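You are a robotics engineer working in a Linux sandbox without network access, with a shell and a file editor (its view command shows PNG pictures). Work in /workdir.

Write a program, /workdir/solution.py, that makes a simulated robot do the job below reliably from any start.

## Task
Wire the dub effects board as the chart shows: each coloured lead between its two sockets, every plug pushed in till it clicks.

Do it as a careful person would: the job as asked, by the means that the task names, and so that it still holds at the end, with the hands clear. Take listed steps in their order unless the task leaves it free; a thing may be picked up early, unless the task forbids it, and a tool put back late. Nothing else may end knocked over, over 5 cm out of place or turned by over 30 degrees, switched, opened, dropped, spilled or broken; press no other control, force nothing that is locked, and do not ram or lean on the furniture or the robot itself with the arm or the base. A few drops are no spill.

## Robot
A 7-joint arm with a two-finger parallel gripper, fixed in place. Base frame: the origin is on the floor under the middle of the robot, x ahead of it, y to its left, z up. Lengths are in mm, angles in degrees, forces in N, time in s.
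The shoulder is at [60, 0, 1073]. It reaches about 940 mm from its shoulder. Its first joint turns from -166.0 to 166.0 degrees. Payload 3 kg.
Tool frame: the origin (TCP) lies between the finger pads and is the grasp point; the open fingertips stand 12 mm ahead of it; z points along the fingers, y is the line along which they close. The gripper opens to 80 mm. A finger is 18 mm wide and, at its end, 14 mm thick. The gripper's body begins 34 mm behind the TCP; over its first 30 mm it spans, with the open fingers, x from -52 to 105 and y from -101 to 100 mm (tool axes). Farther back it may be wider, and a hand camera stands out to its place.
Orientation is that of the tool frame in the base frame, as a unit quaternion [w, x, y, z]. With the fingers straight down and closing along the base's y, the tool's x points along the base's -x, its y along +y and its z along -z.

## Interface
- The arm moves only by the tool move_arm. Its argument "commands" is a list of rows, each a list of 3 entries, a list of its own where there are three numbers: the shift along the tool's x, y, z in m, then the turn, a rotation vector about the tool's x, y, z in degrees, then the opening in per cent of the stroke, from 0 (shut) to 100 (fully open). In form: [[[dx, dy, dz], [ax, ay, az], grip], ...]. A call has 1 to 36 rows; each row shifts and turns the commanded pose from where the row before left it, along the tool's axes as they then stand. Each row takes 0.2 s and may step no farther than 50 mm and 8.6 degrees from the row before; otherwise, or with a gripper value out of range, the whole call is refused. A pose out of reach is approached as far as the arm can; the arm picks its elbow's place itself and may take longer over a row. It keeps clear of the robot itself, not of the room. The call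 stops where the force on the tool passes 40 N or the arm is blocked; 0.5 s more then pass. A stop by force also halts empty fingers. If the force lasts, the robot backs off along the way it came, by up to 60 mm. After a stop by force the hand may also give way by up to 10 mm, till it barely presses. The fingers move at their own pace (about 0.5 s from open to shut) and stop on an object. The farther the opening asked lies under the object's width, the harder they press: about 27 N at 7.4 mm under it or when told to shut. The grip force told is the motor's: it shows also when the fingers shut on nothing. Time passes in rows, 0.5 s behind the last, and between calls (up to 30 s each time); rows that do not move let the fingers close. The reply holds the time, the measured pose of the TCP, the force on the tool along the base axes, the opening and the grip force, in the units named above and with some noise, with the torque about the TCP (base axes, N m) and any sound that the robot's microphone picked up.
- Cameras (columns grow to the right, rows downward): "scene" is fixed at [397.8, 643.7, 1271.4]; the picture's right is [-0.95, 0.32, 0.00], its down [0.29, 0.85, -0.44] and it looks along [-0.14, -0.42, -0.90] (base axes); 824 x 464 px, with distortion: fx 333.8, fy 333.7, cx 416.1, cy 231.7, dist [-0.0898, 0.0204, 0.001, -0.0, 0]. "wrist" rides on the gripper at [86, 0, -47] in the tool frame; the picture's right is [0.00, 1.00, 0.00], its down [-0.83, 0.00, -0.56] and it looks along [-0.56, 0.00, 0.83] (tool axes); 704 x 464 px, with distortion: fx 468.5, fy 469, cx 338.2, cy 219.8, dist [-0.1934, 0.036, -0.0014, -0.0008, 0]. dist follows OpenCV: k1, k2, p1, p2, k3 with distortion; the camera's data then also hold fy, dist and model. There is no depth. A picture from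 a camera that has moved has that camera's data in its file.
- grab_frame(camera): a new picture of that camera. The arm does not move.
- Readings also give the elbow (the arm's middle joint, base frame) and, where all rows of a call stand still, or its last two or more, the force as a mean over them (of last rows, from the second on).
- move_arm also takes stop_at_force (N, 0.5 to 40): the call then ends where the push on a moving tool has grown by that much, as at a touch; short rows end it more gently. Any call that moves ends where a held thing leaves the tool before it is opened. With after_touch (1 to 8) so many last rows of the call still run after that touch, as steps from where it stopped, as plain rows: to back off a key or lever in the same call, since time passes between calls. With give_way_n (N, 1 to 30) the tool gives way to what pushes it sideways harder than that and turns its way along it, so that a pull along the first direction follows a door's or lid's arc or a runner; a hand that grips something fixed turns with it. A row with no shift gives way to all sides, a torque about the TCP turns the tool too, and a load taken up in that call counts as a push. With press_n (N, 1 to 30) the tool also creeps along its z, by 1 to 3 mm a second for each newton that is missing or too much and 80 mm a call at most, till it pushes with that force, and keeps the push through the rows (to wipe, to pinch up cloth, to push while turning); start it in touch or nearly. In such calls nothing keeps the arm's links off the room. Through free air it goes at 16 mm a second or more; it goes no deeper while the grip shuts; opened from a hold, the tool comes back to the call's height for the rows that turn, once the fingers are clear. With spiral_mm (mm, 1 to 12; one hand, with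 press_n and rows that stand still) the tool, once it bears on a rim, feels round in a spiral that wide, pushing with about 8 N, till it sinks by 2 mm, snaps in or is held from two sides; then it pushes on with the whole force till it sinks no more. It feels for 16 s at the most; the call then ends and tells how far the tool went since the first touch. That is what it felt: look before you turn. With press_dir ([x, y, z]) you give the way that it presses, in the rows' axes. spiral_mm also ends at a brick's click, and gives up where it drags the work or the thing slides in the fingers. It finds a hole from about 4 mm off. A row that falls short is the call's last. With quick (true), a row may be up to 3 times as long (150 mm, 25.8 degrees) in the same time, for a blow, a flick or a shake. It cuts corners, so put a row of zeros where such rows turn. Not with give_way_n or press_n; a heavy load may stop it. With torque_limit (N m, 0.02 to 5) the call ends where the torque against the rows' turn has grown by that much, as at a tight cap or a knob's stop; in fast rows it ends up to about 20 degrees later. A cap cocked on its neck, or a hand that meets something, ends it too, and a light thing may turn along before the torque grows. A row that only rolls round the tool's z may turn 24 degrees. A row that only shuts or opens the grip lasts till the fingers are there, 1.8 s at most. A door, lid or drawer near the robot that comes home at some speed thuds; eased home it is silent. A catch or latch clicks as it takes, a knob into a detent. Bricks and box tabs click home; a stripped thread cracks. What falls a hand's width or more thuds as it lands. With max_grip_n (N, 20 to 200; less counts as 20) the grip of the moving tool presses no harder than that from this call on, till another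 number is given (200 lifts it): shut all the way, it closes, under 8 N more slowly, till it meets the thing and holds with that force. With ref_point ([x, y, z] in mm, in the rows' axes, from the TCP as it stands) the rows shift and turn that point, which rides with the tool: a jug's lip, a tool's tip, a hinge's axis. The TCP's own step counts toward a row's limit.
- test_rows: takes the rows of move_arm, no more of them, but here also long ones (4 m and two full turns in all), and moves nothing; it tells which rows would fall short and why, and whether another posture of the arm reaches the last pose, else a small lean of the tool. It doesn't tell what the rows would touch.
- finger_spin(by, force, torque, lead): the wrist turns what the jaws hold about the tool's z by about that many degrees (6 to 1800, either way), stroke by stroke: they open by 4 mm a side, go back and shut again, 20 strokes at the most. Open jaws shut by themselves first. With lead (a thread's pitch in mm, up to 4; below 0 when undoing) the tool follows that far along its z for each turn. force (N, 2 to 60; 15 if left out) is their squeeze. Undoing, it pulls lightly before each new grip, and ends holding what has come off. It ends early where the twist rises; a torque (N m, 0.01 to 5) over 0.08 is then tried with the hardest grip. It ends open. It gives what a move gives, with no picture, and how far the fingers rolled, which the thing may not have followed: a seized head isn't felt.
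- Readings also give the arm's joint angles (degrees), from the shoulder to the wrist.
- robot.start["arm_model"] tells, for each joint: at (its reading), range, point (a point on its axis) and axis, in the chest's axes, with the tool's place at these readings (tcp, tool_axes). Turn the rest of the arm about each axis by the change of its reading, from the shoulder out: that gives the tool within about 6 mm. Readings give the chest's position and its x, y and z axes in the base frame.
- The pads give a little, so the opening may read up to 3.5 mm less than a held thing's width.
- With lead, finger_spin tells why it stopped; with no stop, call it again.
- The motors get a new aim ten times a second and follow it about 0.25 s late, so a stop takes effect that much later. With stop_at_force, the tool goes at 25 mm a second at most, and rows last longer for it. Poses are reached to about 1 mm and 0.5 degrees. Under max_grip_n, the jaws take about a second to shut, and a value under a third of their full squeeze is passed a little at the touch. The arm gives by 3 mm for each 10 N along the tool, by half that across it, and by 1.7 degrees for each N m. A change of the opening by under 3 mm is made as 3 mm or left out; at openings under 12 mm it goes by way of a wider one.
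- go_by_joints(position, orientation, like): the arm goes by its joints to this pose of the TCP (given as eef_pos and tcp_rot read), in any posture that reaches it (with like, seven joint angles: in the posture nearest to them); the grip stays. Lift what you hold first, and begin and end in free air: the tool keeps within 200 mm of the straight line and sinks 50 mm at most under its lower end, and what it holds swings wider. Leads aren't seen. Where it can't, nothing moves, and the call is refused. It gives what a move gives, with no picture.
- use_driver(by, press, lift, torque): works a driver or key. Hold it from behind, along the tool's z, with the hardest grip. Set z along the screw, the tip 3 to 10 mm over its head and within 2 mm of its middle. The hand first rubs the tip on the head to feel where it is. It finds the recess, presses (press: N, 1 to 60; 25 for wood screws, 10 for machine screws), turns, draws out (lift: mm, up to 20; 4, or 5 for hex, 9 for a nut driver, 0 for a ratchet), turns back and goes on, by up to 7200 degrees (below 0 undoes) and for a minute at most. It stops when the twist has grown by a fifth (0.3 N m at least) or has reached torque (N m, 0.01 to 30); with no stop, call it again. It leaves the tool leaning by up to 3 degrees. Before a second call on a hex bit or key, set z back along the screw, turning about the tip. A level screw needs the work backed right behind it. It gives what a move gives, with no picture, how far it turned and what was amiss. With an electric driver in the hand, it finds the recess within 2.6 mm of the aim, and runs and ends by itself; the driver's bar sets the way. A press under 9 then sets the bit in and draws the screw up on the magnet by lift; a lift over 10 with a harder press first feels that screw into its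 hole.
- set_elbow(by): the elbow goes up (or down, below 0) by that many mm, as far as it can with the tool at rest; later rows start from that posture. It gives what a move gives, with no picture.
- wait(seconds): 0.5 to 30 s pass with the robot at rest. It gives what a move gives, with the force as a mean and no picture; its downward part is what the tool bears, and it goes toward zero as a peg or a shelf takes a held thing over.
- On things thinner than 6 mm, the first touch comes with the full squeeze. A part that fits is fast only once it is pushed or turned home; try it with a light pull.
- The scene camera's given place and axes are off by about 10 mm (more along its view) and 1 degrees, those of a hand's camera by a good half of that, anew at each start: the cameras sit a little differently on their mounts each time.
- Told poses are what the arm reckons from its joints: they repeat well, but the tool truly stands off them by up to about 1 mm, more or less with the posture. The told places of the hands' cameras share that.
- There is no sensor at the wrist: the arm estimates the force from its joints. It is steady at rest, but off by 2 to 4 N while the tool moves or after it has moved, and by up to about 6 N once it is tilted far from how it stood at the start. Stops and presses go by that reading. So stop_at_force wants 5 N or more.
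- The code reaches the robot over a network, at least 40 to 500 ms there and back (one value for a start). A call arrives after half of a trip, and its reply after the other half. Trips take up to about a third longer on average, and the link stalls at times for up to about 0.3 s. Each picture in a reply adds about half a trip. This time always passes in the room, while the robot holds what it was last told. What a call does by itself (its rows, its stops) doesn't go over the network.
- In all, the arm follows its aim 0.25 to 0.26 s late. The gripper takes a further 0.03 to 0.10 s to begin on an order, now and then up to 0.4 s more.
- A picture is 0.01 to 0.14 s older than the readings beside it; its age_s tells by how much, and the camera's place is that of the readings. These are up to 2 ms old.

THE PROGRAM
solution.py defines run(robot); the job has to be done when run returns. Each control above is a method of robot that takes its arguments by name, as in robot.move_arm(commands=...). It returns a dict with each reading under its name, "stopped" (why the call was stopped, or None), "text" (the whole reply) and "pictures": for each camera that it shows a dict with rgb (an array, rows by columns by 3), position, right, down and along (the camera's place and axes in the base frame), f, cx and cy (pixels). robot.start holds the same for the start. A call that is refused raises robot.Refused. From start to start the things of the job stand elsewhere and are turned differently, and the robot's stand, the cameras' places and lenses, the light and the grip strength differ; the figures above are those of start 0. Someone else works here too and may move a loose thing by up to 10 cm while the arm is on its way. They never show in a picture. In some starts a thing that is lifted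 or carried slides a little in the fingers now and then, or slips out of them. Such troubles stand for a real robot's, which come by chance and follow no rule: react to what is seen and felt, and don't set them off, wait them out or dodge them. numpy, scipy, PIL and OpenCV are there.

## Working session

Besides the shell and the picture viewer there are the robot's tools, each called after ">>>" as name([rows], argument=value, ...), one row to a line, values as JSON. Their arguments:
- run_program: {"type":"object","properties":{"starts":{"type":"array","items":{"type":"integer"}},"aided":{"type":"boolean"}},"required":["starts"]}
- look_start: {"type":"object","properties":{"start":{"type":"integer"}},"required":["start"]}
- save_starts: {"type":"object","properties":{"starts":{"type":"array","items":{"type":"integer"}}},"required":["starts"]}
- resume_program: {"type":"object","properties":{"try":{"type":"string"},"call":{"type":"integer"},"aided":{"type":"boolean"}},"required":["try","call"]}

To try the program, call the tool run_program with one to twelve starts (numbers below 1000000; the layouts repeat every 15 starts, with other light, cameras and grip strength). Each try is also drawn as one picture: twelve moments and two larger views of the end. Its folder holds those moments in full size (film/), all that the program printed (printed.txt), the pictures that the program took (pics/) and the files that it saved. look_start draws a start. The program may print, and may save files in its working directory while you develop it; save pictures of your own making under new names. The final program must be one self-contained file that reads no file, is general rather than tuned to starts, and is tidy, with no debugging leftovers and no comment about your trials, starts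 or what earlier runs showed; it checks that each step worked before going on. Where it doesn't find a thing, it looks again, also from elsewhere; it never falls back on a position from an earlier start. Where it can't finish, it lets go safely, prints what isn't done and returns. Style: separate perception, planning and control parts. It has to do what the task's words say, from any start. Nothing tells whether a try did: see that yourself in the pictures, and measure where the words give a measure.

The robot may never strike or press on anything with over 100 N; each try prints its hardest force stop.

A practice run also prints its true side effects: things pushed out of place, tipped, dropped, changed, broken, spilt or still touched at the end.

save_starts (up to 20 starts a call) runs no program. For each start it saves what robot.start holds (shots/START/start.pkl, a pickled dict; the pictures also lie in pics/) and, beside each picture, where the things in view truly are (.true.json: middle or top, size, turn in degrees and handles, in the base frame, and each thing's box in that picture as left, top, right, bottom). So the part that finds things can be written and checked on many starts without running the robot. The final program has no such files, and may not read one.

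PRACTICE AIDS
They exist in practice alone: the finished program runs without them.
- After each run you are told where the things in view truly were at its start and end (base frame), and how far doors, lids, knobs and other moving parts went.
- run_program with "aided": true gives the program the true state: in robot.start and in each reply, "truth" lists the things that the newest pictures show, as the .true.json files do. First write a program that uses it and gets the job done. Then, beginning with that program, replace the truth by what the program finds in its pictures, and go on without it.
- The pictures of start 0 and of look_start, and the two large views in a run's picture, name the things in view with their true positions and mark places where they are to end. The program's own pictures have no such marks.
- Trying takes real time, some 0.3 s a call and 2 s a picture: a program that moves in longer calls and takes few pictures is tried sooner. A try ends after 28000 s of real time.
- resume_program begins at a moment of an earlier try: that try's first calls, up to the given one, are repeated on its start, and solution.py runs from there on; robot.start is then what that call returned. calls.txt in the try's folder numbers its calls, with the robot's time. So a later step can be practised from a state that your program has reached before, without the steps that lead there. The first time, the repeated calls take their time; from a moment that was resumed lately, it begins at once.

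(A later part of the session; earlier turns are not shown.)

```bash
cd /workdir && cat src/60_plan.py src/70_arm.py
```

```text
# ----------------------------------------------------------------------------------- planning

# Heights of the TCP over the board's top.
LOW_CARRY, OVER_LOOPS, FREE_TRAVEL = 80, 140, 210
LEAD_LANDS, LEAD_HANGS, LEAD_CLEARS_BOARD = 255, 345, 430

# The board's solid parts: u from, u to, v from, v to, top.
BLOCKS = ([(-PLATE_HALF_WIDTH, PLATE_HALF_WIDTH, PLATE_FRONT, PLATE_BACK, PLATE_TOP),
           (-MIXER_HALF_WIDTH, MIXER_HALF_WIDTH, MIXER_FRONT, MIXER_BACK, 0)]
          + [(u - PEDAL_HALF_WIDTH, u + PEDAL_HALF_WIDTH, PEDAL_FRONT, PEDAL_BACK, 0) for u in PEDAL_U]
          + [(u - SWITCH_RADIUS, u + SWITCH_RADIUS, SWITCH_V - SWITCH_RADIUS, SWITCH_V + SWITCH_RADIUS, SWITCH_HEIGHT)
             for u in PEDAL_U])
# A plug as a row of balls: distance from the tip, radius.
PLUG_BALLS = np.array([(s, PIN_RADIUS) for s in (3, 9, 15, 21, 27)] + [(s, BARREL_RADIUS) for s in (35, 42, 50, 58)]
                      + [(s, BOOT_RADIUS) for s in (67, 73)])


def above_ground(board, points, margin=0.0):
    """How high points are over the table, the board and the chart, each grown sideways by `margin`."""
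    u, v, height = np.moveaxis(board.local(points), -1, 0)
    ground = TABLE_TOP + np.maximum(v - CHART_FOOT, 0) * CHART_SLOPE * (np.abs(u) < CHART_HALF_WIDTH)
    for left, right, front, back, top in BLOCKS:
        within = (u > left - margin) & (u < right + margin) & (v > front - margin) & (v < back + margin)
        ground = np.where(within, np.maximum(ground, top), ground)
    return height - ground


def from_plugs(plugs, points):
    """The least distance between the plugs and the points, with all that is straight above these."""
    if not plugs:
        return np.inf
    balls = np.concatenate([plug.at(PLUG_BALLS[:, 0]) for plug in plugs])
    apart = np.hypot(cdist(points[:, :2], balls[:, :2]), np.maximum(points[:, 2:] - balls[:, 2], 0))
    return float(np.min(apart - np.tile(PLUG_BALLS[:, 1], len(plugs))))


def clutter(views, points):
    """The share of the points at which every view shows a lead."""
    shown = [np.max([view.unwarp(lead_mask(view, colour), points) for colour in COLOURS], axis=0) for view in views]
    return float(np.mean(np.min(shown, axis=0))) if views else 0.0


def face(xs, ys, z):
    return np.array([(x, y, z) for x in xs for y in ys], float)


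def finger_ends(opening):
    """Points of the fingers' end faces in the tool frame."""
    ys = np.linspace(opening / 2, opening / 2 + FINGER_THICKNESS, 5)
    return face(np.linspace(-FINGER_HALF_WIDTH, FINGER_HALF_WIDTH, 5), np.r_[ys, -ys], FINGER_END)


def footprint(opening):
    """Points close together, in the tool frame, at which a cord would get under a finger or into the grip."""
    ys = np.linspace(BARREL_RADIUS + 3.5, opening / 2 + FINGER_THICKNESS + 1.5, 12)
    return face(np.linspace(-1, 1, 12) * (FINGER_HALF_WIDTH + 1.5), np.r_[ys, -ys], FINGER_END - CORD_RADIUS)


def hand_points(opening):
    """Points all over the side of the hand that faces the work, in the tool frame."""
    flanks = [face((-FINGER_HALF_WIDTH, 0, FINGER_HALF_WIDTH), np.array([-1, 1]) * (opening / 2 + 16 - z / 4), z)
              for z in (4, -4, -12, -20, -28)]
    body = [face(np.linspace(x0, x1, int((x1 - x0) / 7) + 2), np.linspace(-half, half, int(half / 3.5) + 2), z)
            for x0, x1, half, z in HAND_FACES]
    return np.concatenate([finger_ends(opening)] + flanks + body)


def wrist_angle(pose):
    """About where the last joint stands at this pose."""
    return WRIST_MIDDLE + wrap(heading(pose.at - SHOULDER_AT) + 180.0 - pose.yaw - WRIST_MIDDLE)


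def wrist_strain(pose):
    """By how many degrees the last joint would be too near its stop."""
    return max(0.0, abs(wrist_angle(pose) - WRIST_MIDDLE) - WRIST_PLAY)


def turning_path(start, goal, wrist):
    """Poses along a straight line that turn the way the last joint, now at `wrist`, has room to."""
    now = wrist + wrap(wrist_angle(start) - wrist)
    spin = now - wrist_angle(goal) + wrap(heading(goal.at - SHOULDER_AT) - heading(start.at - SHOULDER_AT))
    return [Pose(start.at + part * (goal.at - start.at),
                 tool_axes(start.yaw + part * spin, start.lean + part * (goal.lean - start.lean)))
            for part in np.linspace(0, 1, int(abs(spin) // 60) + 2)[1:]]


def view_pose(target, yaw, lean, distance):
    """The tool's pose at which its camera looks at the target from this distance."""
    axes = tool_axes(yaw, lean)
    return Pose(target - axes @ (CAMERA_AT + distance * CAMERA_LOOKS), axes)


@dataclass
class Grasp:
    """The fingers come down at `entry`, slide along the plug to `pose` and shut there.

    They still hold well if something stops them up to `leeway` above that.
    """
    entry: Pose
    pose: Pose
    opening: float
    leeway: float
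    cost: float = 0.0

    def likeness(self, other):
        """Up to 1 where the fingers of both grasps come down at the same places."""
        mine, theirs = (grasp.entry.world(face([0], np.array([-1, 1]) * (grasp.opening + FINGER_THICKNESS) / 2, 0))
                        for grasp in (self, other))
        return float(np.mean(np.exp(-(cdist(mine, theirs).min(axis=1) / 7) ** 2)))


def plan_grasp(board, plug, others, views=(), failed=()):
    """The best grasp across the barrel with the camera on the pin's side; None if there's no room.

    Where something lies close beside the barrel, the fingers come down elsewhere along the plug
    and push it aside as they slide into place.
    """
    dip = float(np.degrees(np.arcsin(-plug.axis[2])))
    skews = (0, -8, 8, -16, 16, -24, 24) if dip < 65 else range(-180, 180, 20)
    slides = (0, 12, 24, 36, 48, 60, 72, -12, -24, -36) if abs(dip) < 30 else (0,)
    others = [other for other in others if np.linalg.norm(other.middle - plug.middle) < 200]
    best = None
    for skew, station, spare in product(skews, (52, 55, 49), (13, 7)):
        slant = min(abs(skew), 24) * (dip < 65)
        opening = (2 * BARREL_RADIUS + 2 * FINGER_HALF_WIDTH * sind(slant)) / cosd(slant) + spare
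        pose = Pose(plug.at(station), tool_axes(heading(plug.axis) + skew, max(min(dip + 5, 0), -35)))
        hand = hand_points(opening)
        clearance = np.where(hand[:, 2] < FINGER_END, 2.5, 0.2)
        too_low = max(np.max(clearance - above_ground(board, pose.world(hand), 2.0)), 0.5)
        pose = pose.shifted(UP * too_low)
        awkward = (abs(skew) / (10 if dip < 65 else 90) + abs(station - 52) / 6 + 0.5 * (spare < 10)
                   + wrist_strain(pose) / 3 + max(too_low - 5.5, 0))
        if too_low > 8.5 or (best and awkward > best.cost):
            continue
        body_room = from_plugs(others, pose.world(hand[hand[:, 2] < -25]))
        for slide in slides:
            grasp = Grasp(pose.shifted(slide * level(heading(plug.axis))), pose, opening, max(7 - too_low, 3.0))
            passed = np.linspace(grasp.entry.world(hand), pose.world(hand), 3)
            room = min(body_room, from_plugs(others, passed[0]))
            if room < -0.5 or np.any(above_ground(board, passed, 2.0) < clearance - 0.1):
                continue
            cords = clutter(views, grasp.entry.world(footprint(opening)))
            grasp.cost = (awkward + (slide != 0) + abs(slide) / 25 + 1.5 * max(3 - room, 0)
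                          + 4 * ramp(cords, 0.005, 0.05) + 12 * cords + 4 * sum(map(grasp.likeness, failed)))
            if best is None or grasp.cost < best.cost:
                best = grasp
    return best


UPRIGHT = held_as(0.0, 52.0, 0.0)       # a plug in the middle of the pads, along the fingers
NEARLY_UPRIGHT = 14.0                   # the swing up to which a lean of the hand makes up for it


def when_swung(held):
    """How a held plug is likely to sit once it is swung upright: it creeps away from the camera."""
    part, spare = sind(held.swing), held.reach - UPRIGHT.reach
    return held_as(4.2 - 0.85 * np.clip(spare, -6, 6) * part, held.reach + (1.4 - held.offset) * part,
                   held.offset + (0.16 * spare - 0.25 * held.offset - 6.2) * part)


def sits_well(held):
    """Whether the held plug lies deep enough between the pads to be swung and pushed."""
    offset = (held if held.swing < NEARLY_UPRIGHT else when_swung(held)).offset
    return 45 < held.reach < 61.5 and -20 < held.swing < 110 and -9.5 < offset < 8


# A held plug is swung upright along this course. Each step gives its swing in the tool and the
# tool's lean; together they set how steeply the plug points at the wall.
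PIVOT_SWINGS = (-4, 8, 25, 40, 60, 75, 100)
PIVOT_LEANS = (-20, -10, 0, 10, 20, 25, 25)
WALL_U, WALL_V, WALL_DEPTH = PEDAL_U[-1] + PEDAL_HALF_WIDTH, -35.0, 7.0


def pivot_path(board, held, side):
    """Poses that keep the held plug's tip on the outer pedal's wall while the hand goes over it."""
    inward, grip = level(board.inward(side)), held.at(held.reach)
    ball = board.point(side * WALL_U, WALL_V, -WALL_DEPTH) - inward * (PIN_RADIUS - 1)
    poses = []
    for swing in np.linspace(held.swing, PIVOT_SWINGS[0], int(held.swing // 8) + 3):
        lean = np.interp(swing, PIVOT_SWINGS, PIVOT_LEANS)
        axes = tool_axes(board.inward(side), lean)
        axis = axes @ [sind(swing), 0, cosd(swing)]
        poses.append(Pose(ball - axis * (held.reach - PIN_RADIUS) - axes @ grip, axes))
    return poses


def over_socket(board, socket, held, yaw, height):
    """The tool's pose at which the held plug stands upright with its tip `height` over the socket."""
    axes = tool_axes(yaw, held.swing)
    return Pose(board.socket(socket) + UP * height - axes @ held.tip, axes)


def plan_push(board, socket, held, standing, side, failed=()):
    """The yaw at which the hand has most room to push the held plug home; None if there is none."""
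    hand, options = hand_points(RELEASE_OPENING), []
    for twist in range(-165, 181, 15):
        yaw = board.inward(side) + twist
        pose = over_socket(board, socket, held, yaw, -PIN_LENGTH)
        points = pose.world(hand)
        room = min(from_plugs(standing, points), above_ground(board, points, 2.0).min() - 2)
        cost = (abs(twist) / 45 + max(2 - room, 0) + wrist_strain(pose) / 3
                + 0.7 * sum(abs(wrap(yaw - before)) < 25 for before in failed))
        if room > -2:
            options.append((cost, yaw))
    return min(options)[1] if options else None


def plan_anchor(sockets, lies):
    """Which socket to take first, and the side to which the rest of the lead is then laid out."""
    return min(product(sockets, (-1, 1)), key=lambda choice: 40 * (choice[1] != lies)
               + 4 * max(0, 50 - choice[1] * SOCKETS[choice[0]][0]) - 0.1 * choice[1] * SOCKETS[choice[0]][0])


def plan_order(wiring, lying):
    """The leads, given the u at which each lies, in the order in which to wire them.

    Those next to the board come first, but none whose first plug another lead would be laid out over.
    """
    anchors = {colour: plan_anchor(wiring[colour], np.sign(u)) for colour, u in lying.items()}

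    def in_way_of(colour, other):
        (u, v), (other_u, other_v) = SOCKETS[anchors[colour][0]], SOCKETS[anchors[other][0]]
        return v == other_v and (u - other_u) * anchors[other][1] > 0

    order = []
    while len(order) < len(lying):
        left = [colour for colour in lying if colour not in order]
        order.append(min(left, key=lambda colour: (any(in_way_of(colour, other) for other in left), abs(lying[colour]))))
    return order + [colour for colour in COLOURS if colour not in order]


def lay_out_path(board, socket, side, farther, aside):
    """Poses from one at which the lead hangs free, by one at which its other plug lands, to the socket."""
    u, v = SOCKETS[socket]
    out, across = max(side * u + 140, 265) + farther, 0.3 * v + aside
    return [Pose(board.point(*place), tool_axes(board.inward(side))) for place in
            ((side * (out + 25), across, LEAD_HANGS), (side * out, across, LEAD_LANDS), (u, v, OVER_LOOPS))]


def plan_resting_place(board, now, side, anchor, others, views):
    """A pose near the present one at which to put a plug down on free table, within its cord's reach."""
    hand, options = hand_points(45.0), []
    for u, v, yaw in product(range(240, 420, 25), range(-50, 111, 20), (now.yaw, board.yaw - 90, board.inward(-side))):
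        pose = Pose(board.point(side * u, v, TABLE_TOP + FINGER_END), tool_axes(yaw))
        patch = pose.world(face(np.arange(-30, 56, 8), np.arange(-32, 33, 8), FINGER_END - CORD_RADIUS))
        stretch = 0 if anchor is None else max(np.linalg.norm(pose.at - board.socket(anchor)) - 210, 0)
        cost = (np.linalg.norm((pose.at - now.at)[:2]) / 100 + abs(wrap(yaw - now.yaw)) / 90 + stretch / 10
                + max(20 - from_plugs(others, patch), 0) / 5 + max(12 - from_plugs(others, pose.world(hand)), 0) / 3
                + 20 * np.mean(above_ground(board, patch, 8.0) < 0) + 30 * clutter(views, patch) + wrist_strain(pose))
        options.append((cost, len(options), pose))
    return min(options)[2]

# --------------------------------------------------------------------------- control: the arm

class Setback(Exception):
    """A step didn't work. The job goes on from what the pictures then show."""


class Arm:
    """Moves the tool through poses, keeping track of the pose that it was last told to hold."""

    MOST_ROWS = 36

    def __init__(self, robot):
        self.robot = robot
        self.reading = robot.start
        self.aim = self.pose
        self.opening = self.gap
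        self.mount, self.table_colour = np.zeros(6), None
        self.heard = ""

    @property
    def pose(self):
        w, x, y, z = self.reading["tcp_rot"]
        return Pose(np.array(self.reading["eef_pos"], float), Rotation.from_quat([x, y, z, w]).as_matrix())

    @property
    def force(self):
        return np.array(self.reading["contact_force"], float)

    @property
    def gap(self):
        return float(self.reading["finger_gap"])

    @property
    def joints(self):
        return self.reading["joint angles"]

    @property
    def clicks(self):
        return self.heard.count("snap")

    def steps(self, poses, step, swing):
        """The way from the aim through the poses, in steps of `step` mm and `swing` degrees at most."""
        way = [self.aim]
        for goal in poses:
            start = way[-1]
            spin = Rotation.from_matrix(start.axes.T @ goal.axes).as_rotvec()
            count = np.ceil(max(np.linalg.norm(goal.at - start.at) / step, np.degrees(np.linalg.norm(spin)) / swing, 1))
            way += [Pose(start.at + part * (goal.at - start.at), start.axes @ Rotation.from_rotvec(part * spin).as_matrix())
                    for part in np.arange(1, count + 1) / count]
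        return way[1:]

    def send(self, way, **options):
        """One call along the way; False if something stopped the tool or it fell short."""
        rows = [[(start.local(end.at) / 1000).tolist(),
                 Rotation.from_matrix(start.axes.T @ end.axes).as_rotvec(degrees=True).tolist(),
                 min(self.opening / 0.8, 100.0)] for start, end in zip([self.aim] + way, way)]
        self.reading = self.robot.move_arm(commands=rows, **options)
        self.heard += str(self.reading.get("heard") or "")
        give = 8 + 0.5 * np.linalg.norm(self.force)
        there = (not self.reading["stopped"] and "out of reach" not in self.reading["text"]
                 and np.linalg.norm(self.pose.at - way[-1].at) < give)
        self.aim = way[-1] if there else self.pose
        return there

    def move(self, *poses, step=40.0, swing=8.0, **options):
        way = self.steps(poses, step, swing)
        return all(self.send(way[first:first + self.MOST_ROWS], **options) for first in range(0, len(way), self.MOST_ROWS))

    def rise(self, by, **options):
        return self.move(self.aim.shifted(UP * by), **options)

    def glide(self, *poses, step):
        """Go through the poses with a gentle start and stop, so that a hanging lead doesn't swing."""
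        fine, way, done = self.steps(poses, 1.0, 7.0 / step), [], 0.0
        while done < len(fine):
            done += min(step, step * (len(way) + 1) / 6, np.sqrt(step / 3 * (len(fine) - done)) + 0.3)
            way.append(fine[int(np.clip(done - 1, 0, len(fine) - 1))])
        return self.move(*way, step=45.0, swing=8.5)

    def path_to(self, goal, z):
        """Poses that lead up to the height z, across, and down to the goal."""
        start = self.aim.raised_to(z)
        return [start, *turning_path(start, goal.raised_to(z), self.joints[6]), goal]

    def travel(self, goal, z, **options):
        return self.move(*self.path_to(goal, z), goal, **options)

    def rest(self, rows=1, **options):
        return self.send([self.aim] * rows, **options)

    def open_to(self, gap):
        self.opening = gap
        return self.rest()

    def settle(self):
        """In free air: come to rest and count from there, which takes the arm's small lag out."""
        self.rest()
        self.aim = self.pose

    def bear(self, force, most=4.0):
        """One step towards bearing down with this force, or pulling if it is below 0, giving way sideways."""
        sideways = np.clip(SIDE_GIVE * self.force[:2], -1.5, 1.5)
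        self.move(self.aim.shifted(np.r_[sideways, np.clip(AXIAL_GIVE * (self.force[2] - force), -most, most)]))

    def centre_elbow(self):
        """In free air: bring an elbow that has drifted to the side back over the line to the tool."""
        if abs(self.joints[2]) > 27:
            like = [heading(self.aim.at - SHOULDER_AT), 20.0, 0.0, 110.0, 0.0, 55.0, wrist_angle(self.aim)]
            with suppress(self.robot.Refused):
                self.reading = self.robot.go_by_joints(position=self.reading["eef_pos"],
                                                       orientation=self.reading["tcp_rot"], like=like)
                self.aim = self.pose

    def look(self, camera="wrist"):
        picture = self.robot.grab_frame(camera=camera)["pictures"][camera]
        return View(picture, self.mount, self.table_colour) if camera == "wrist" else View(picture)
```

```bash
cd /workdir && cat src/80_hand.py src/50_sockets.py src/35_chart.py
```

```text
# ------------------------------------------------------------------- control: handling a plug

FEEL_FORCE, PUSH_FORCE = 9.0, 21.0
WIGGLES = ((1.5, 3.0), (2.5, 3.0), (3.0, 5.0))      # roll and pitch, from gentle to firm
# Ways out from under a cord that hangs on the hand: along its pull, away from the camera, and a twist.
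ESCAPES = ((20, 0, 0), (35, 20, 0), (20, 50, -30), (0, 40, 60), (60, 0, -30))
# Where a socket may be from where the pin is aimed: towards the camera, and to the side.
LIKELY_MISSES = ((0, 0), (-1.4, 2.3), (-1.4, -2.3), (2.7, 0), (-2.7, 0), (1.4, 2.3), (1.4, -2.3), (-5.2, 0), (5.2, 0))


class Hand:
    """The steps of handling a plug. Each checks its outcome and raises Setback if it isn't right."""

    def __init__(self, arm, board):
        self.arm, self.board = arm, board

    def z(self, height):
        return self.board.at[2] + height

    def go(self, goal):
        """Travel with an empty hand."""
        if self.arm.aim.at[2] > self.z(FREE_TRAVEL - 20):
            self.arm.centre_elbow()
        if not self.arm.travel(goal, self.z(FREE_TRAVEL)):
            raise Setback("the arm didn't get there")

    def view(self, target, turned, lean, distance):
        """A picture of the target, from the robot's side of it but for `turned` degrees."""
        self.go(view_pose(target, self.board.yaw - 90 + turned, lean, distance))
        return self.arm.look()

    def check_carried(self, arrived=True):
        if not 12.0 < self.arm.gap < 15.3:
            raise Setback("the fingers don't hold just a plug's barrel")
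        if not arrived:
            raise Setback("the plug's way was blocked")

    def carry(self, goal, height):
        self.check_carried(self.arm.travel(goal, self.z(height), step=25))

    def measure_grip(self, colour, expected, spread):
        """The held plug in the tool frame, from pictures at two or, in doubt, three heights."""
        views = [self.arm.look().seen_from(self.arm.pose)]
        for _ in range(2):
            self.check_carried(self.arm.rise(25, step=15))
            views.append(self.arm.look().seen_from(self.arm.pose))
            held = held_plug(views, colour, expected, np.array(spread))
            if held.score > 1.08:
                break
        if held.score < 0.6:
            raise Setback("the held plug isn't seen clearly")
        return held

    def hover(self, grasp, height):
        """Go above the grasp with the fingers open for it."""
        self.arm.opening = grasp.opening
        above = grasp.pose.shifted(UP * height)
        if np.linalg.norm((above.at - self.arm.aim.at)[:2]) > 25:
            self.go(above)
        elif not self.arm.travel(above, self.arm.aim.at[2]):
            raise Setback("the arm didn't get there")

    def pick(self, grasp):
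        """Ease the fingers down and round the plug, shut them and lift it off; returns where they shut."""
        arm = self.arm
        arm.move(grasp.entry.shifted(25 * UP), step=15)
        arm.move(*[grasp.entry.shifted(UP * height) for height in (20, 16, 13, 10, 7, 4.5, 2.8, 1.6, 0.7, 0)], stop_at_force=7)
        short = arm.pose.at[2] - grasp.entry.at[2]
        if short > grasp.leeway:
            raise Setback("something is in the fingers' way")
        entry, pose = (each.shifted(UP * (max(short, 0.0) + 0.7)) for each in (grasp.entry, grasp.pose))
        if np.linalg.norm(entry.at - pose.at) > 1:      # the fingertips mustn't drag on the table
            arm.move(*[each.shifted(1.3 * UP) for each in (entry, entry, pose)], step=3, stop_at_force=10)
        if np.linalg.norm((arm.pose.at - pose.at)[:2]) > 4 or not arm.move(pose, stop_at_force=10):
            raise Setback("something is in the fingers' way")
        if not arm.open_to(0.0):
            arm.rise(1.0)
            arm.rest()
        self.check_carried()
        shut_at = arm.pose
        self.check_carried(arm.rise(40, step=15))
        return shut_at

    def swing_upright(self, held, side, height):
        """Turn the plug between the pads by easing its tip against the outer pedal's wall."""
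        arm, path = self.arm, pivot_path(self.board, held, side)
        outward = -level(self.board.inward(side))
        self.carry(path[0].shifted(12 * outward + 30 * UP), height)
        self.check_carried(arm.move(path[0].shifted(12 * outward), step=15))
        self.check_carried(arm.move(*path, step=3, swing=3))
        self.check_carried(arm.move(arm.aim.shifted(10 * outward), arm.aim.shifted(10 * outward + 15 * UP), step=8))

    def lay_out(self, side, hanging, *descent):
        """Let the lead hang, then bring the plug over its socket so that the other one lands on the table."""
        arm, board = self.arm, self.board
        here = np.sign(board.local(arm.aim.at)[0])
        if here == side:
            start = arm.aim.raised_to(self.z(FREE_TRAVEL))
            path = [start, *turning_path(start, hanging, arm.joints[6])]
        else:
            start = Pose(board.point(here * 220, WALL_V, LEAD_CLEARS_BOARD), tool_axes(arm.aim.yaw))
            across = Pose(board.point(side * 220, WALL_V, LEAD_CLEARS_BOARD), hanging.axes)
            path = [start, *turning_path(start, across, arm.joints[6]), hanging]
        self.check_carried(arm.glide(*path, step=22))
        self.check_carried(arm.rest(3))
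        self.check_carried(arm.glide(*descent, step=15))

    def feed_pin(self, socket, held, yaw):
        """Lower the pin into the socket. If it meets the rim, lift it and try round about."""
        arm = self.arm

        def at(height, ahead=0.0, aside=0.0):
            return over_socket(self.board, socket, held, yaw, height).shifted(ahead * level(yaw) + aside * level(yaw + 90))

        self.check_carried(arm.travel(at(45), arm.aim.at[2], step=20))
        self.check_carried(arm.move(at(7), step=8, stop_at_force=10))
        arm.settle()
        for miss in LIKELY_MISSES:
            if arm.move(at(4, *miss), at(-11, *miss), step=2.5, stop_at_force=7):
                return
            for _ in range(3):      # on the rim's slope, the pin slips in as the hand gives way
                arm.bear(FEEL_FORCE)
                self.check_carried()
                if arm.pose.at[2] < at(-7.5).at[2]:
                    return
            arm.move(at(5, *miss), step=5)
        raise Setback("the pin didn't find the socket")

    def wiggle(self, mouth, roll, pitch):
        """Swing the hand once round a narrow cone that stands on the socket's mouth."""
        aim = self.arm.aim
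        cone = [aim.turned(aim.axes[:, 0], roll * sind(phase), mouth).turned(aim.axes[:, 1], pitch * cosd(phase), mouth)
                for phase in range(0, 361, 45)]
        self.arm.move(*cone, aim, swing=2.5)

    def push_home(self, socket, wiggles=WIGGLES):
        """Push the plug down its socket, wiggling it where it binds; True if it clicks."""
        arm, mouth = self.arm, self.board.socket(socket)
        wiggles, clicks, force = list(wiggles), arm.clicks, PUSH_FORCE
        for _ in range(24):
            before = arm.pose.at[2]
            arm.bear(force)
            binds = arm.clicks == clicks and arm.force[2] > force - 5 and arm.pose.at[2] > before - 0.7
            if arm.pose.at[2] < mouth[2] + FINGER_END + 5 or (binds and not wiggles):
                break
            if binds:
                self.wiggle(mouth, *wiggles.pop(0))
                force += 2.5        # cords under the hand take up some of the push
            if arm.clicks > clicks:     # the click comes a little before the seat
                arm.bear(force)
                arm.bear(force)
                break
        arm.bear(3.0, most=9.0)
        return arm.clicks > clicks

    def grip_standing(self, socket, height, yaw):
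        """From just above it, grip a plug that stands in a socket; returns it in the tool frame."""
        arm = self.arm
        arm.open_to(RELEASE_OPENING)
        grip = over_socket(self.board, socket, UPRIGHT, yaw, height - PIN_LENGTH)
        arm.move(grip, step=5, stop_at_force=15)
        if arm.pose.at[2] > grip.at[2] + 7:
            raise Setback("something is in the fingers' way")
        arm.open_to(0.0)
        self.check_carried()
        plug = standing_plug(self.board, socket, height).seen_from(arm.pose)
        return held_as(plug.swing, plug.reach, plug.offset)

    def pull_out(self, socket):
        """Draw the gripped plug straight out of its socket."""
        arm = self.arm
        for _ in range(16):
            if arm.pose.at[2] > self.board.socket(socket)[2] + 52:
                break
            arm.bear(-PUSH_FORCE)
        self.check_carried(arm.rise(50, step=8))

    def withdraw(self):
        """Rise clear of the leads; where one hangs on the hand, draw the hand out from under it."""
        arm, top, pull = self.arm, self.z(FREE_TRAVEL), np.zeros(3)
        for along, back, twist in ESCAPES:
            if arm.move(arm.aim.raised_to(top), step=25, stop_at_force=7):
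                return
            taut = arm.force
            arm.rise(-12, step=6, stop_at_force=7)
            pull += taut - arm.force
            way = along * level(heading(pull)) - back * level(arm.aim.yaw)
            out = arm.aim.turned(UP, twist, arm.aim.at).shifted(way)
            if above_ground(self.board, out.world(hand_points(arm.opening)), 10.0).min() > 10:
                arm.move(out, step=10, stop_at_force=10)
        arm.move(arm.aim.raised_to(top), step=4)

    def release(self):
        """Let go of a standing plug; returns a close picture of it."""
        self.arm.open_to(RELEASE_OPENING)
        self.arm.rise(70, step=4, stop_at_force=6)
        view = self.arm.look()
        self.withdraw()
        return view

    def put_down(self, place, height):
        """Carry whatever the fingers hold to a place on the table, `height` up or more, and leave it there."""
        arm = self.arm
        arm.move(arm.aim.raised_to(self.z(height)), step=20, stop_at_force=15)
        above = place.shifted(UP * min(arm.aim.at[2] - place.at[2], 75))
        trail = 0.5 * max(arm.aim.at[2] - self.z(FREE_TRAVEL), 0.0)       # so that a hanging lead isn't heaped
        outside = above.shifted(trail * np.sign(self.board.local(place.at)[0]) * self.board.axes[:, 0])
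        arm.move(*arm.path_to(outside, arm.aim.at[2])[:-1], above, step=20)
        arm.move(place.shifted(4 * UP), step=3.5, stop_at_force=6)
        arm.open_to(45.0)
        arm.rise(60, step=15)


def standing_plug(board, socket, height=0.0):
    """A plug upright in a socket, `height` above home."""
    return Plug(board.socket(socket) + UP * (height - PIN_LENGTH), -UP)


def height_in_socket(views, board, socket, colour):
    """How far above home a plug of this colour stands in the socket; None if none is seen there.

    The barrel's foot takes on the colour of the pedal, so it is the edges that give the height.
    """
    heights = np.arange(-2.0, PIN_LENGTH - 4, 0.5)
    tips, axes = standing_plug(board, socket).tip + heights[:, None] * UP, np.tile(-UP, (len(heights), 1))
    fits = np.array([plug_fit([view], colour, tips, axes, 1.2) for view in views])
    if fits.max() < 0.4:
        return None
    feet = np.array([edge_contrast(view, *outline(view, tips, axes))[:, OUTLINE_PART == SHOULDER].mean(1) for view in views])
    return float(heights[np.argmax(np.sum(fits * feet, axis=0))])


def looks_empty(views, board, socket):
    """Whether any view shows the socket's open hole."""
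    return any(list(SOCKETS).index(socket) in find_marks(view, board, 0.8, 1.6) for view in views)

# --------------------------------------------------------------------- perception: the chart

LEAD_HUES = {"red": (4, 10, 16), "yellow": (52, 9, 16), "green": (131, 14, 24), "blue": (220, 12, 20)}


def diagram_pixels(view, places):
    """Where places (u, v) show in the chart's plan of the board; None if the plan isn't in view."""
    blobs = []
    for mask in np.moveaxis(pedal_colours(view.rgb), 2, 0):
        solid = cv2.morphologyEx(np.uint8(mask > 0.5), cv2.MORPH_OPEN, np.ones((3, 3), np.uint8))
        rims = cv2.findContours(solid, cv2.RETR_EXTERNAL, cv2.CHAIN_APPROX_NONE)[0]
        rim = max(rims, key=cv2.contourArea, default=None)
        if rim is None or cv2.contourArea(rim) < 800:
            return None
        rays = view.rays(rim[:, 0]) @ view.axes
        blobs.append(rays[:, :2] / rays[:, 2:])
    along = unit(blobs[2].mean(0) - blobs[0].mean(0))
    across = np.array([along[1], -along[0]])
    plan, seen = [], []
    for u, blob in zip(PEDAL_U[1:], blobs):
        for side in (-1, 1):
            for end, v in ((-1, PEDAL_FRONT), (1, PEDAL_BACK)):
                plan.append((u + side * (PEDAL_HALF_WIDTH - 2), v - 2 * end))
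                seen.append(blob[np.argmax(blob @ (side * along + end * across))])
    mapping = cv2.findHomography(np.array(plan, float), np.array(seen))[0]
    if mapping is None:
        return None
    rays = np.column_stack([places, np.ones(len(places))]) @ mapping.T
    return view.pixels(view.at + (rays / rays[:, 2:]) @ view.axes.T)


def read_chart(view):
    """{colour: its two sockets} from the dots in the chart's plan; None unless it reads clearly."""
    pixels = diagram_pixels(view, np.array(list(SOCKETS.values()), float))
    if pixels is None or not view.inside(pixels, 10).all():
        return None
    dots = sample(cv2.medianBlur(view.rgb, 5), pixels)
    hue, sat, value = (part[0] for part in hue_sat_value(dots[None]))
    lit = value > 0.45 * value.max()
    marked = {colour: lit & (sat > 0.4) & (np.abs(wrap(hue - middle)) < widest)
              for colour, (middle, _, widest) in LEAD_HUES.items()}
    marked["white"] = lit & (sat < 0.3) & (value > 0.75 * value.max())
    wiring = {colour: [name for name, on in zip(SOCKETS, marked[colour]) if on] for colour in COLOURS}
    return wiring if all(len(pair) == 2 for pair in wiring.values()) else None
```

```bash
cd /workdir && cat src/40_plugs.py; cat dev/trace.py
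```

```text
# --------------------------------------------------------------------- perception: the plugs

def whiteness(view):
    """White plastic is less yellow than the table, in the light as in the shade."""
    rgb = cv2.GaussianBlur(view.rgb.astype(np.float32), (0, 0), 0.9)
    tint = tint_of(rgb) - tint_of(view.table)
    table = tint[np.linalg.norm(tint, axis=2) < 0.06]
    blue, green = np.moveaxis(tint - (np.median(table, axis=0) if len(table) > 2000 else 0), 2, 0)
    light = rgb[..., 1] / view.table[1]
    neutral = ramp(blue, 0.05, 0.12) * ramp(np.abs(green + 0.04), 0.12, 0.07) * ramp(light, 0.3, 0.45)
    return np.maximum(neutral * ramp(blue - 0.08 * ramp(light, 0.7, 1.0), 0.31, 0.25), ramp(rgb.min(axis=2), 232, 246))


def lead_mask(view, colour):
    """How much each pixel looks like this lead, from 0 to 1."""
    if colour not in view.masks and colour == "white":
        view.masks[colour] = whiteness(view)
    elif colour not in view.masks:
        hue, sat, value = hue_sat_value(cv2.GaussianBlur(view.rgb, (0, 0), 0.7))
        least = 0.48 if colour == "yellow" else 0.38
        mask = near_hue(hue, *LEAD_HUES[colour]) * ramp(sat, least, least + 0.14) * ramp(value, 0.03, 0.08)
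        brightest = cv2.dilate(mask * value, np.ones((5, 5), np.uint8))     # colour bleeds into a dark ground
        view.masks[colour] = mask * ramp(value / (brightest + 0.01), 0.4, 0.65)
    return view.masks[colour]


# Points of a plug's outline: along its sides as (distance from the tip, radius), round the
# barrel's shoulder and round the tip as angles from the middle.
SIDES = np.array([(s, BARREL_RADIUS) for s in (32.5, 35, 37.5, 41, 45, 50, 55, 60)]
                 + [(68, 4.3), (72, 3.9), (76, 3.5)] + [(s, PIN_RADIUS) for s in (4, 8, 12, 16, 20)])
SHOULDER_ANGLES = np.array([-58, -44, -32, 32, 44, 58])
TIP_ANGLES = np.array([-40, -20, 0, 20, 40])
BARREL, BOOT, PIN, SHOULDER, TIP = range(5)
OUTLINE_PART = np.array(2 * (8 * [BARREL] + 3 * [BOOT] + 5 * [PIN]) + 6 * [SHOULDER] + 5 * [TIP])


def outline(view, tips, axes):
    """The outlines of plugs (n of them) in a picture: pixels and outward steps of 1 mm, (n, k, 2)."""
    tips, axes = tips[:, None], axes[:, None]
    offset = view.at - tips
    ahead = np.sum(offset * axes, -1, keepdims=True)
    away = np.maximum(np.linalg.norm(offset - ahead * axes, axis=-1, keepdims=True), 1.1 * BARREL_RADIUS)
    facing = unit(offset - ahead * axes)
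    side = np.cross(axes, facing)
    s, radius = SIDES[:, :1], SIDES[:, 1:]
    points, normals = [], []
    for sign in (1, -1):
        normals.append(radius / away * facing + sign * np.sqrt(1 - (radius / away) ** 2) * side)
        points.append(tips - s * axes + radius * normals[-1])
    half = np.where(ahead + PIN_LENGTH < 0, 1.0, -1.0)
    angles = SHOULDER_ANGLES[:, None]
    rim = (BARREL_RADIUS - 0.4) * (half * cosd(angles) * facing + sind(angles) * side)
    points.append(tips - (PIN_LENGTH + 0.4) * axes + rim)
    outward = np.cross(half * cosd(angles) * side - sind(angles) * facing, view.at - points[-1])
    normals.append(unit(outward * np.sign(np.sum(outward * axes, -1, keepdims=True))))
    ball = tips - PIN_RADIUS * axes
    onward = unit(np.cross(unit(view.at - ball), side))
    onward *= np.sign(np.sum(onward * axes, -1, keepdims=True))
    normals.append(cosd(TIP_ANGLES[:, None]) * onward + sind(TIP_ANGLES[:, None]) * side)
    points.append(ball + PIN_RADIUS * normals[-1])
    points, normals = np.concatenate(points, 1), np.concatenate(normals, 1)
    pixels = view.pixels(points)
    return pixels, view.pixels(points + normals) - pixels


def plug_fit(views, colour, tips, axes, margin):
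    """How well plugs fit the lead's colour, up to 1: coloured `margin` inside the outline, not outside."""
    total, seen = np.zeros(len(tips)), np.zeros(len(tips))
    for view in views:
        mask = lead_mask(view, colour)
        pixels, outward = outline(view, tips, axes)
        inner, outer = sample(mask, pixels - margin * outward), sample(mask, pixels + margin * outward)
        contrast = inner * (1 - outer)
        middle = view.pixels(tips[:, None] - np.arange(35, 62, 5.0)[:, None] * axes[:, None])
        core = sample(mask, middle).mean(1)
        if colour == "white":       # a pin has the tint of white plastic, but is darker
            light = view.linear[..., 1].copy()
            inner *= ramp(sample(light, pixels - outward) / (sample(light, middle).mean(1, keepdims=True) + 1e-3), 0.4, 0.7)
        parts = [contrast[:, OUTLINE_PART == part].mean(1) for part in (BARREL, BOOT, SHOULDER)]
        bare_pin = 1 - np.maximum(inner, outer)[:, OUTLINE_PART == PIN].mean(1)
        shown = view.inside(pixels[:, OUTLINE_PART == BARREL], 2).all(1)
        total += shown * core * (0.42 * parts[0] + 0.18 * parts[1] + 0.2 * parts[2] + 0.2 * bare_pin)
        seen += shown
    return total / np.maximum(seen, min(2, len(views)))


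def polish_plug(views, colour, plug, floor, flat=False):
    """The best fit near a rough plug, by a search that narrows step by step."""
    random = np.random.default_rng(0)
    middle, axis = plug.middle, plug.axis
    freedom = np.array([1.0, 1.0, 0.0 if flat else 1.0])
    for spread in np.geomspace(4.0, 0.25, 12):
        middles = middle + random.normal(0, spread, (160, 3)) * freedom
        axes = unit(axis + random.normal(0, spread / 18, (160, 3)) * freedom)
        middles[:, 2] = np.maximum(middles[:, 2], floor - 2)
        fits = plug_fit(views, colour, middles + PLUG_MIDDLE * axes, axes, np.clip(spread, 1.0, 2.5))
        best = np.argsort(-fits)[:10]
        middle, axis = middles[best].mean(0), unit(axes[best].mean(0))
    tip = middle + PLUG_MIDDLE * axis
    return Plug(tip, axis, float(plug_fit(views, colour, tip[None], axis[None], 2.0)[0]))


def thickness(view, colour):
    """Each pixel's distance to the edge of the lead's colour, as an angle of view (rad)."""
    solid = cv2.morphologyEx(np.uint8(lead_mask(view, colour) > 0.45), cv2.MORPH_CLOSE, np.ones((3, 3), np.uint8))
    return cv2.GaussianBlur(cv2.distanceTransform(solid, cv2.DIST_L2, 5), (0, 0), 1.0) / view.focal[0]


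def radius_at(view, thick, points):
    """How far the lead's colour reaches round points in space, in mm."""
    return view.unwarp(thick, points) * ((points - view.at) @ view.axes[:, 2])


def lying_guesses(views, colour, floor, allowed):
    """Rough plugs that lie on the table, alone or side by side."""
    maps = [thickness(view, colour) for view in views]
    points = views[0].on_level(3 * np.argwhere(maps[0][::3, ::3] >= 0.008)[:, ::-1], floor)
    points = points[allowed(points) & np.all([radius_at(*pair, points) > 4.0 for pair in zip(views, maps)], axis=0)]
    directions = np.array([level(yaw) for yaw in range(0, 360, 12)])
    middles = np.repeat(points[::len(points) // 150 + 1], len(directions), axis=0)
    axes = np.tile(directions, (len(middles) // len(directions), 1))
    tips, guesses = middles + PLUG_MIDDLE * axes, []
    fits = plug_fit(views, colour, tips, axes, 2.5)
    while len(guesses) < 5 and fits.max(initial=0.0) > 0.3:
        best = np.argmax(fits)
        guesses.append(Plug(tips[best], axes[best], fits[best]))
        fits[(np.linalg.norm(middles - middles[best], axis=1) < 11) & (axes @ axes[best] > 0.3)] = 0
    return guesses


def barrel_spots(views, colour, floor, allowed):
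    """Points in space at which the views show something of the colour that is as thick as a barrel."""
    maps, heights = [thickness(view, colour) for view in views], floor + np.arange(0, 150, 3.0)
    spots = []
    for view, thick in zip(views, maps):
        ridge = (thick >= cv2.dilate(thick, np.ones((7, 7), np.uint8))) & (thick > 0.008)
        points = np.stack([view.on_level(np.argwhere(ridge)[:, ::-1], z) for z in heights], 1)
        radii = np.array([radius_at(*pair, points) for pair in zip(views, maps)])
        fit = np.mean(ramp(radii, 3.0, 6.3) * ramp(radii, 12.0, 9.0), axis=0) * allowed(points)
        fit -= 0.0005 * np.arange(len(heights))
        spots += [(row.max(), line[row.argmax()]) for row, line in zip(fit, points) if row.max() > 0.55]
    chosen = []
    for _, point in sorted(spots, key=lambda spot: -spot[0]):
        if all(np.linalg.norm(point - other) > 12 for other in chosen):
            chosen.append(point)
    return chosen[:24]


def raised_guesses(views, colour, floor, allowed):
    """Rough plugs at any height and in any direction."""
    rank = np.arange(220)
    z = 1 - (rank + 0.5) * 2 / len(rank)
    directions = np.column_stack([np.sqrt(1 - z * z) * cosd(rank * 137.508), np.sqrt(1 - z * z) * sind(rank * 137.508), z])
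    axes = np.tile(directions, (3, 1))
    reach = PLUG_MIDDLE + np.repeat([-7.0, 0.0, 7.0], len(directions))[:, None]
    guesses = []
    for spot in barrel_spots(views, colour, floor, allowed):
        fits = plug_fit(views, colour, spot + reach * axes, axes, 2.5)
        for _ in range(2):
            best = np.argmax(fits)
            guesses.append(Plug(spot + reach[best] * axes[best], axes[best], fits[best]))
            fits[axes @ axes[best] > 0.3] = 0
    return [plug for plug in best_first(guesses)[:8] if plug.score > 0.3]


def best_first(plugs):
    return sorted(plugs, key=lambda plug: -plug.score)


def find_plugs(views, colour, table_z, allowed):
    """The plugs of a colour that the views show at allowed places, best first.

    One view finds those that lie on the table; any other pose takes two views from different places.
    """
    floor, flat = table_z + BARREL_RADIUS, len(views) == 1
    guesses = lying_guesses(views, colour, floor, allowed)
    guesses += [] if flat else raised_guesses(views, colour, floor, allowed)
    plugs = []
    for plug in best_first(polish_plug(views, colour, guess, floor, flat) for guess in guesses):
        if plug.score > 0.55 and allowed(plug.middle) and all(np.linalg.norm(plug.middle - other.middle) > 12 for other in plugs):
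            plugs.append(plug)
    return plugs


SIZE_DOUBT = 0.015      # by how much blur and glare tend to change a plug's size in a picture


def edges_near(view, colour, plug, reach):
    """The likeliest edge within `reach` of each outline point: its pixel, normal and clearness."""
    pixels, outward = (part[0] for part in outline(view, plug.tip[None], plug.axis[None]))
    normals, scale = unit(outward), np.median(np.linalg.norm(outward, axis=1))
    width = reach * scale + 1.0
    steps = np.arange(-np.ceil(width) - 2.5, np.ceil(width) + 2.6, 0.5)
    along = normals[:, ::-1] * [1, -1] * 0.5 * scale
    lines = pixels[:, None] + steps[:, None] * normals[:, None]

    def steps_in(image):
        profile = sum(sample(image, lines + shift * along[:, None]) for shift in (-1, 0, 1)) / 3
        return profile[:, 4:] - profile[:, :-4]

    metal = (OUTLINE_PART == PIN) | (OUTLINE_PART == TIP)
    colour_ends = -np.where(metal[:, None], 0.5 * steps_in(lead_mask(view, "white")), steps_in(lead_mask(view, colour)))
    change = np.linalg.norm(steps_in(view.smooth), axis=2)
    change = np.minimum(change, 2.0) + 0.2 * change + 3 * np.maximum(colour_ends, 0)
    steps, each = steps[2:-2], np.arange(len(pixels))
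    peaks = (change[:, 3:-3] >= change[:, 4:-2]) & (change[:, 3:-3] >= change[:, 2:-4])
    best = 3 + np.argmax(peaks * change[:, 3:-3] * np.exp(-0.7 * (steps[3:-3] / width) ** 2), axis=1)
    clear = ramp(change[each, best], 0.15, 0.8) * peaks.any(axis=1) * view.inside(pixels, 4)
    change = np.linalg.norm(steps_in(view.linear), axis=2)      # blur mixes light: only here is an edge in its true place
    best += np.argmax([change[each, best + k] for k in range(-2, 3)], axis=0) - 2
    a, b, c = (change[each, best + k] for k in (-1, 0, 1))
    offset = steps[best] + 0.25 * np.clip((a - c) / np.minimum(a - 2 * b + c, -1e-9), -1, 1)
    return pixels + offset[:, None] * normals, normals, clear


def fit_edges(views, colour, plug, expected=lambda guess: [], shown=1.0):
    """The plug whose outline lies on the edges in the views, and the share of edges that agree.

    `expected` gives what else is known of the plug, as misses in standard deviations. The plug may
    show a little too large or too small, as if it were nearer or farther; that is fitted too.
    """
    across = np.array(normals_of(plug.axis))

    def plug_of(x):
        axis = unit(plug.axis + x[3:5] @ across / 30)
        return Plug(plug.middle + x[:3] + PLUG_MIDDLE * axis, axis, plug.score)

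    def shown_in(view, x):
        guess = plug_of(x)
        return Plug(guess.tip + x[5] * SIZE_DOUBT * (guess.at(PIN_LENGTH) - view.at), guess.axis)

    def misses(x):
        plugs = [shown_in(view, x) for view in views]
        return np.concatenate([np.sum((outline(view, guess.tip[None], guess.axis[None])[0][0] - found) * normals, axis=1)
                               for view, guess, (found, normals, _) in zip(views, plugs, edges)])

    def residuals(x):
        miss = misses(x)
        return np.r_[weights * miss / np.sqrt(1 + (miss / tolerance) ** 2) / 0.7, expected(plug_of(x)), x[:5] / 8, x[5]]

    x = np.zeros(6)
    for reach, tolerance in ((1.6, 3.0), (1.0, 1.5), (0.5, 1.0)):
        edges = [edges_near(view, colour, shown_in(view, x), reach) for view in views]
        weights = np.concatenate([clear * shown for _, _, clear in edges])
        x = least_squares(residuals, x, method="lm", max_nfev=60).x
    agreeing = np.sum(weights * (np.abs(misses(x)) < 1.2)) / np.sum(shown * np.ones((len(views), len(OUTLINE_PART))))
    return plug_of(x), float(agreeing)


def plug_again(view, colour, plug):
    """A plug's place from a closer view, its height and dip being known; None if it isn't there."""
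    def as_before(guess):
        return [(guess.middle[2] - plug.middle[2]) / 0.4, (guess.axis[2] - plug.axis[2]) / 0.02]

    found, agreeing = fit_edges([view], colour, polish_plug([view], colour, plug, -np.inf, flat=True), as_before)
    return found if agreeing > 0.3 and found.score > 0.35 else None


FRONT = np.r_[SIDES[:, 0], SIDES[:, 0], np.zeros(11)] < 40      # the outline's points that the fingers don't hide


def edge_contrast(view, pixels, outward):
    """How much the picture changes across an outline at each of its points, up to 1."""
    inner, outer = (sample(view.smooth, pixels + margin * outward) for margin in (-0.7, 0.7))
    return ramp(np.linalg.norm(inner - outer, axis=2), 0.2, 2.0) ** 0.7


def front_fit(views, colour, tips, axes):
    """How well the fronts of held plugs stand out in views that differ only in their background."""
    pixels, outward = (part[:, FRONT] for part in outline(views[0], tips, axes))
    parts, contrasts = OUTLINE_PART[FRONT], [edge_contrast(view, pixels, outward) for view in views]
    contrast = (np.mean(contrasts, axis=0) + np.min(contrasts, axis=0)) / 2
    mask = sum(lead_mask(view, colour) for view in views) / len(views)
    coloured = sample(mask, pixels - outward) * (1 - sample(mask, pixels + outward))
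    return (sum(weight * contrast[:, parts == part].mean(1)
                for part, weight in ((BARREL, 0.25), (SHOULDER, 0.25), (PIN, 0.3), (TIP, 0.2)))
            + 0.5 * coloured[:, (parts == BARREL) | (parts == SHOULDER)].mean(1))


def held_plug(views, colour, expected, spread):
    """The plug between the fingers, from views in the tool frame.

    Its swing, reach and offset are likely within `spread` of those of `expected`, unless it has slid.
    """
    def surprise(swing, reach, offset):
        return np.stack([swing - expected.swing, reach - expected.reach, offset - expected.offset], -1) / spread

    def unlikelihood(*measures):
        return np.log1p(np.sum(surprise(*measures) ** 2, -1) / 2)

    def between_pads(guess):
        miss = surprise(guess.swing, guess.reach, guess.offset)
        return np.r_[guess.at(guess.reach)[1] / 1.0, guess.axis[1] / 0.02, 2 * miss / np.sqrt(1 + miss @ miss / 9)]

    def refined(tip, axis):
        plug, agreeing = fit_edges(views, colour, Plug(tip, axis), between_pads, FRONT * 1.0)
        fit = front_fit(views, colour, plug.tip[None], plug.axis[None])[0]
        return Plug(plug.tip, plug.axis, 0.6 * (agreeing + fit) - 0.03 * unlikelihood(plug.swing, plug.reach, plug.offset))

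    swing, reach, offset = (a.ravel() for a in np.meshgrid(np.arange(-32, 116, 3.0), np.arange(38, 70, 1.0),
                                                           np.arange(-11, 11.1, 1.0)))
    plugs, found = held_as(swing, reach, offset), []
    for count in (1, 4):        # the first fit tells how far to the side the plug seems to be
        tips = plugs.tip + [0.0, found[0].at(20)[1] if found else 0.0, 0.0]
        promise = front_fit(views, colour, tips, plugs.axis) - 0.04 * unlikelihood(swing, reach, offset)
        for _ in range(count):
            best = np.argmax(promise)
            found.append(refined(tips[best], plugs.axis[best]))
            promise[(np.linalg.norm(tips - tips[best], axis=1) < 3) & (np.abs(swing - swing[best]) < 9)] = -1
    return max(found, key=lambda plug: plug.score)


# ======== development tracing
import pickle, traceback, time as _time
np.set_printoptions(precision=1, suppress=True, linewidth=200)
class Rec:
    def __init__(s,robot): s.r=robot; s.start=robot.start; s.Refused=robot.Refused; s.log=[]; s.state={k:v for k,v in robot.start.items() if k!='pictures'}; s.n=0; s.truth=robot.start.get('truth')
    def __getattr__(s,name):
        def call(**kw):
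            if s.state['time']>_CAP: raise _Cap()
            r=getattr(s.r,name)(**kw); s.n+=1
            if 'eef_pos' in r: s.state={k:v for k,v in r.items() if k not in('pictures','truth','text')}
            if name=='grab_frame':
                s.truth=r.get('truth'); p=dict(r['pictures'][kw['camera']]); p['rgb']=cv2.imencode('.png',p['rgb'])[1]
                s.log.append(dict(tag='/'.join(_stack),colour=_G.get('colour'),call=s.n,cam=kw['camera'],pic=p,truth=r.get('truth'),state=s.state))
            elif r.get('stopped') or r.get('heard'): _note('   !',name,(r.get('stopped') or '')[:70],r.get('heard') or '',_where())
            if name!='grab_frame': print(f"[{s.n}] {'/'.join(_stack[-2:])} {name} {len(kw.get('commands',[]))} {_where(1)} {r.get('heard') or ''} {(r.get('stopped') or '')[:40]}",file=_G['c'],flush=True)
            return r
        return call
class _Cap(BaseException): pass
_CAP=1500
_stack=[]; _G={}
def _note(*a): print(f"[{_G['r'].n}]",*a,file=_G['f'],flush=True)
def _i(x): return '('+','.join(str(int(round(float(k)))) for k in x)+')'
def _where(fine=0):
    j=_G['job']; st=_G['r'].state; b=j.board
    if fine and b: return f"t{st['time']:.0f} aim{b.local(j.arm.aim.at)} at{b.local(st['eef_pos'])} F{np.array(st['contact_force'])@b.axes} gap{st['finger_gap']} q{_i(st['joint angles'])}"
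    return f"t{st['time']:.0f} at{_i(b.local(st['eef_pos']) if b else st['eef_pos'])} F{_i(st['contact_force'])} gap{st['finger_gap']} q{_i(st['joint angles'])}"
def _pl(p):
    b=_G['job'].board
    return 'None' if p is None else f"{_i(b.local(p.at(39)))}h{wrap(heading(p.axis)-b.yaw):.0f}d{np.degrees(np.arcsin(-p.axis[2])):.0f}s{p.score:.2f}"
def _tr(c):
    b=_G['job'].board
    return 'T:'+' '.join(f"{_i(b.local(t['centre']))}t{t['tilt']:.0f}" for t in _G['r'].truth or [] if t['name']==f'{c} plug')
def _th():
    P=_G['job'].arm.pose; ts=[t for t in _G['r'].truth or [] if t['name']==f"{_G['colour']} plug"]
    if not ts: return ''
    t=min(ts,key=lambda t:np.linalg.norm(np.array(t['centre'])-P.at)); x=level(P.yaw); a=x*sind(t['tilt'])-UP*cosd(t['tilt'])
    return 'T:'+_h(Plug(np.array(t['centre'])+39*a,a).seen_from(P))
def _h(h): g=h.at(h.reach); return f"sw{h.swing:.0f} reach{h.reach:.1f} grip({g[0]:.1f},{g[2]:.1f}) tip{h.tip}"
def _wrap(owner,name,show=None):
    f=owner[name] if isinstance(owner,dict) else getattr(owner,name)
    def g(*a,**k):
        _stack.append(name)
        if name=='wire': _G['colour']=a[1]
        try: r=f(*a,**k)
        except Setback as e:
            if not getattr(e,'told',0): e.told=1; _note('SETBACK','/'.join(_stack[1:]),e,_where())
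            raise
        finally: _stack.pop()
        if show:
            try: s=show(r,*a,**k)
            except Exception as e: s='trace error '+repr(e)
            if s is not None: _note(name,s)
        return r
    if isinstance(owner,dict): owner[name]=g
    else: setattr(owner,name,g)
_w=lambda r,*a,**k:_where()
_wrap(Job,'find_board',lambda r,j:f"{[float(x) for x in j.board.at]} {j.board.yaw} {[float(x) for x in j.arm.mount]}")
_wrap(Job,'find_wiring'); _wrap(Job,'find_leads',lambda r,j:' '.join(c+_i(j.board.local(j.last_seen[c])) if c in j.last_seen else c+'?' for c in COLOURS))
_wrap(Job,'wire',lambda r,j,c:f'{c} ======== '+_where())
_wrap(Job,'look_round',lambda r,j,c,p,t:f"{c} {_i(j.board.local(p))} {[_pl(x) for x in r]} {_tr(c)}")
_wrap(Job,'inspect',lambda r,j:f"{len(j.home)} {j.loose} {r} "+' '.join(f"{_i(j.board.local(t['centre']))}" for t in _G['r'].truth or [] if t['name'].endswith('plug')))
_wrap(Job,'recover',_w); _wrap(Job,'insert'); _wrap(Job,'pick_up'); _wrap(Job,'stand_upright'); _wrap(Job,'grip_in',_w); _wrap(Job,'pull_out',_w); _wrap(Job,'make_sure',_w)
_wrap(globals(),'plug_again',lambda r,v,c,p:f"{_pl(r)} {_tr(c)}")
_wrap(globals(),'held_plug',lambda r,v,c,e,s:f"{_h(r)} sc{r.score:.2f} n{len(v)} {_th()}")
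_wrap(globals(),'height_in_socket',lambda r,v,b,s,c:f"{s} {r}" if (r is None and s in _G['job'].home) or (r is not None and abs(r)>2) or len(v)==1 else None)
_wrap(Hand,'pick',lambda r,h,g:f"open{g.opening:.0f} slide{(g.entry.at-g.pose.at)@g.pose.axes[:,0]:.0f} cost{g.cost:.1f} yaw{wrap(g.pose.yaw-h.board.yaw):.0f} dz{r.at[2]-g.pose.at[2]:.1f} "+_where())
_wrap(Hand,'feed_pin',lambda r,h,s,held,yaw:f"{s} yaw{wrap(yaw-h.board.yaw):.0f} "+_where())
_wrap(Hand,'push_home',lambda r,h,s,**k:f"{s} {r} "+_where())
for _n in('swing_upright','lay_out','put_down','grip_standing'): _wrap(Hand,_n,_w)
for _n in('measure_grip','hover','release','withdraw'): _wrap(Hand,_n)
_run=run; _init=Job.__init__
def _init2(s,robot): _G['job']=s; _init(s,robot)
Job.__init__=_init2
def run(robot):
    _G['r']=Rec(robot); _G['f']=open('notes.txt','w'); _G['c']=open('moves.txt','w')
    try: _run(_G['r'])
    except _Cap: print('CAPPED')
    except Exception: _note(traceback.format_exc()); print(traceback.format_exc()[-400:])
    finally: _note('END',_where(),f'cpu{_time.process_time():.0f}'); pickle.dump(_G['r'].log,open('log.pkl','wb'))
```

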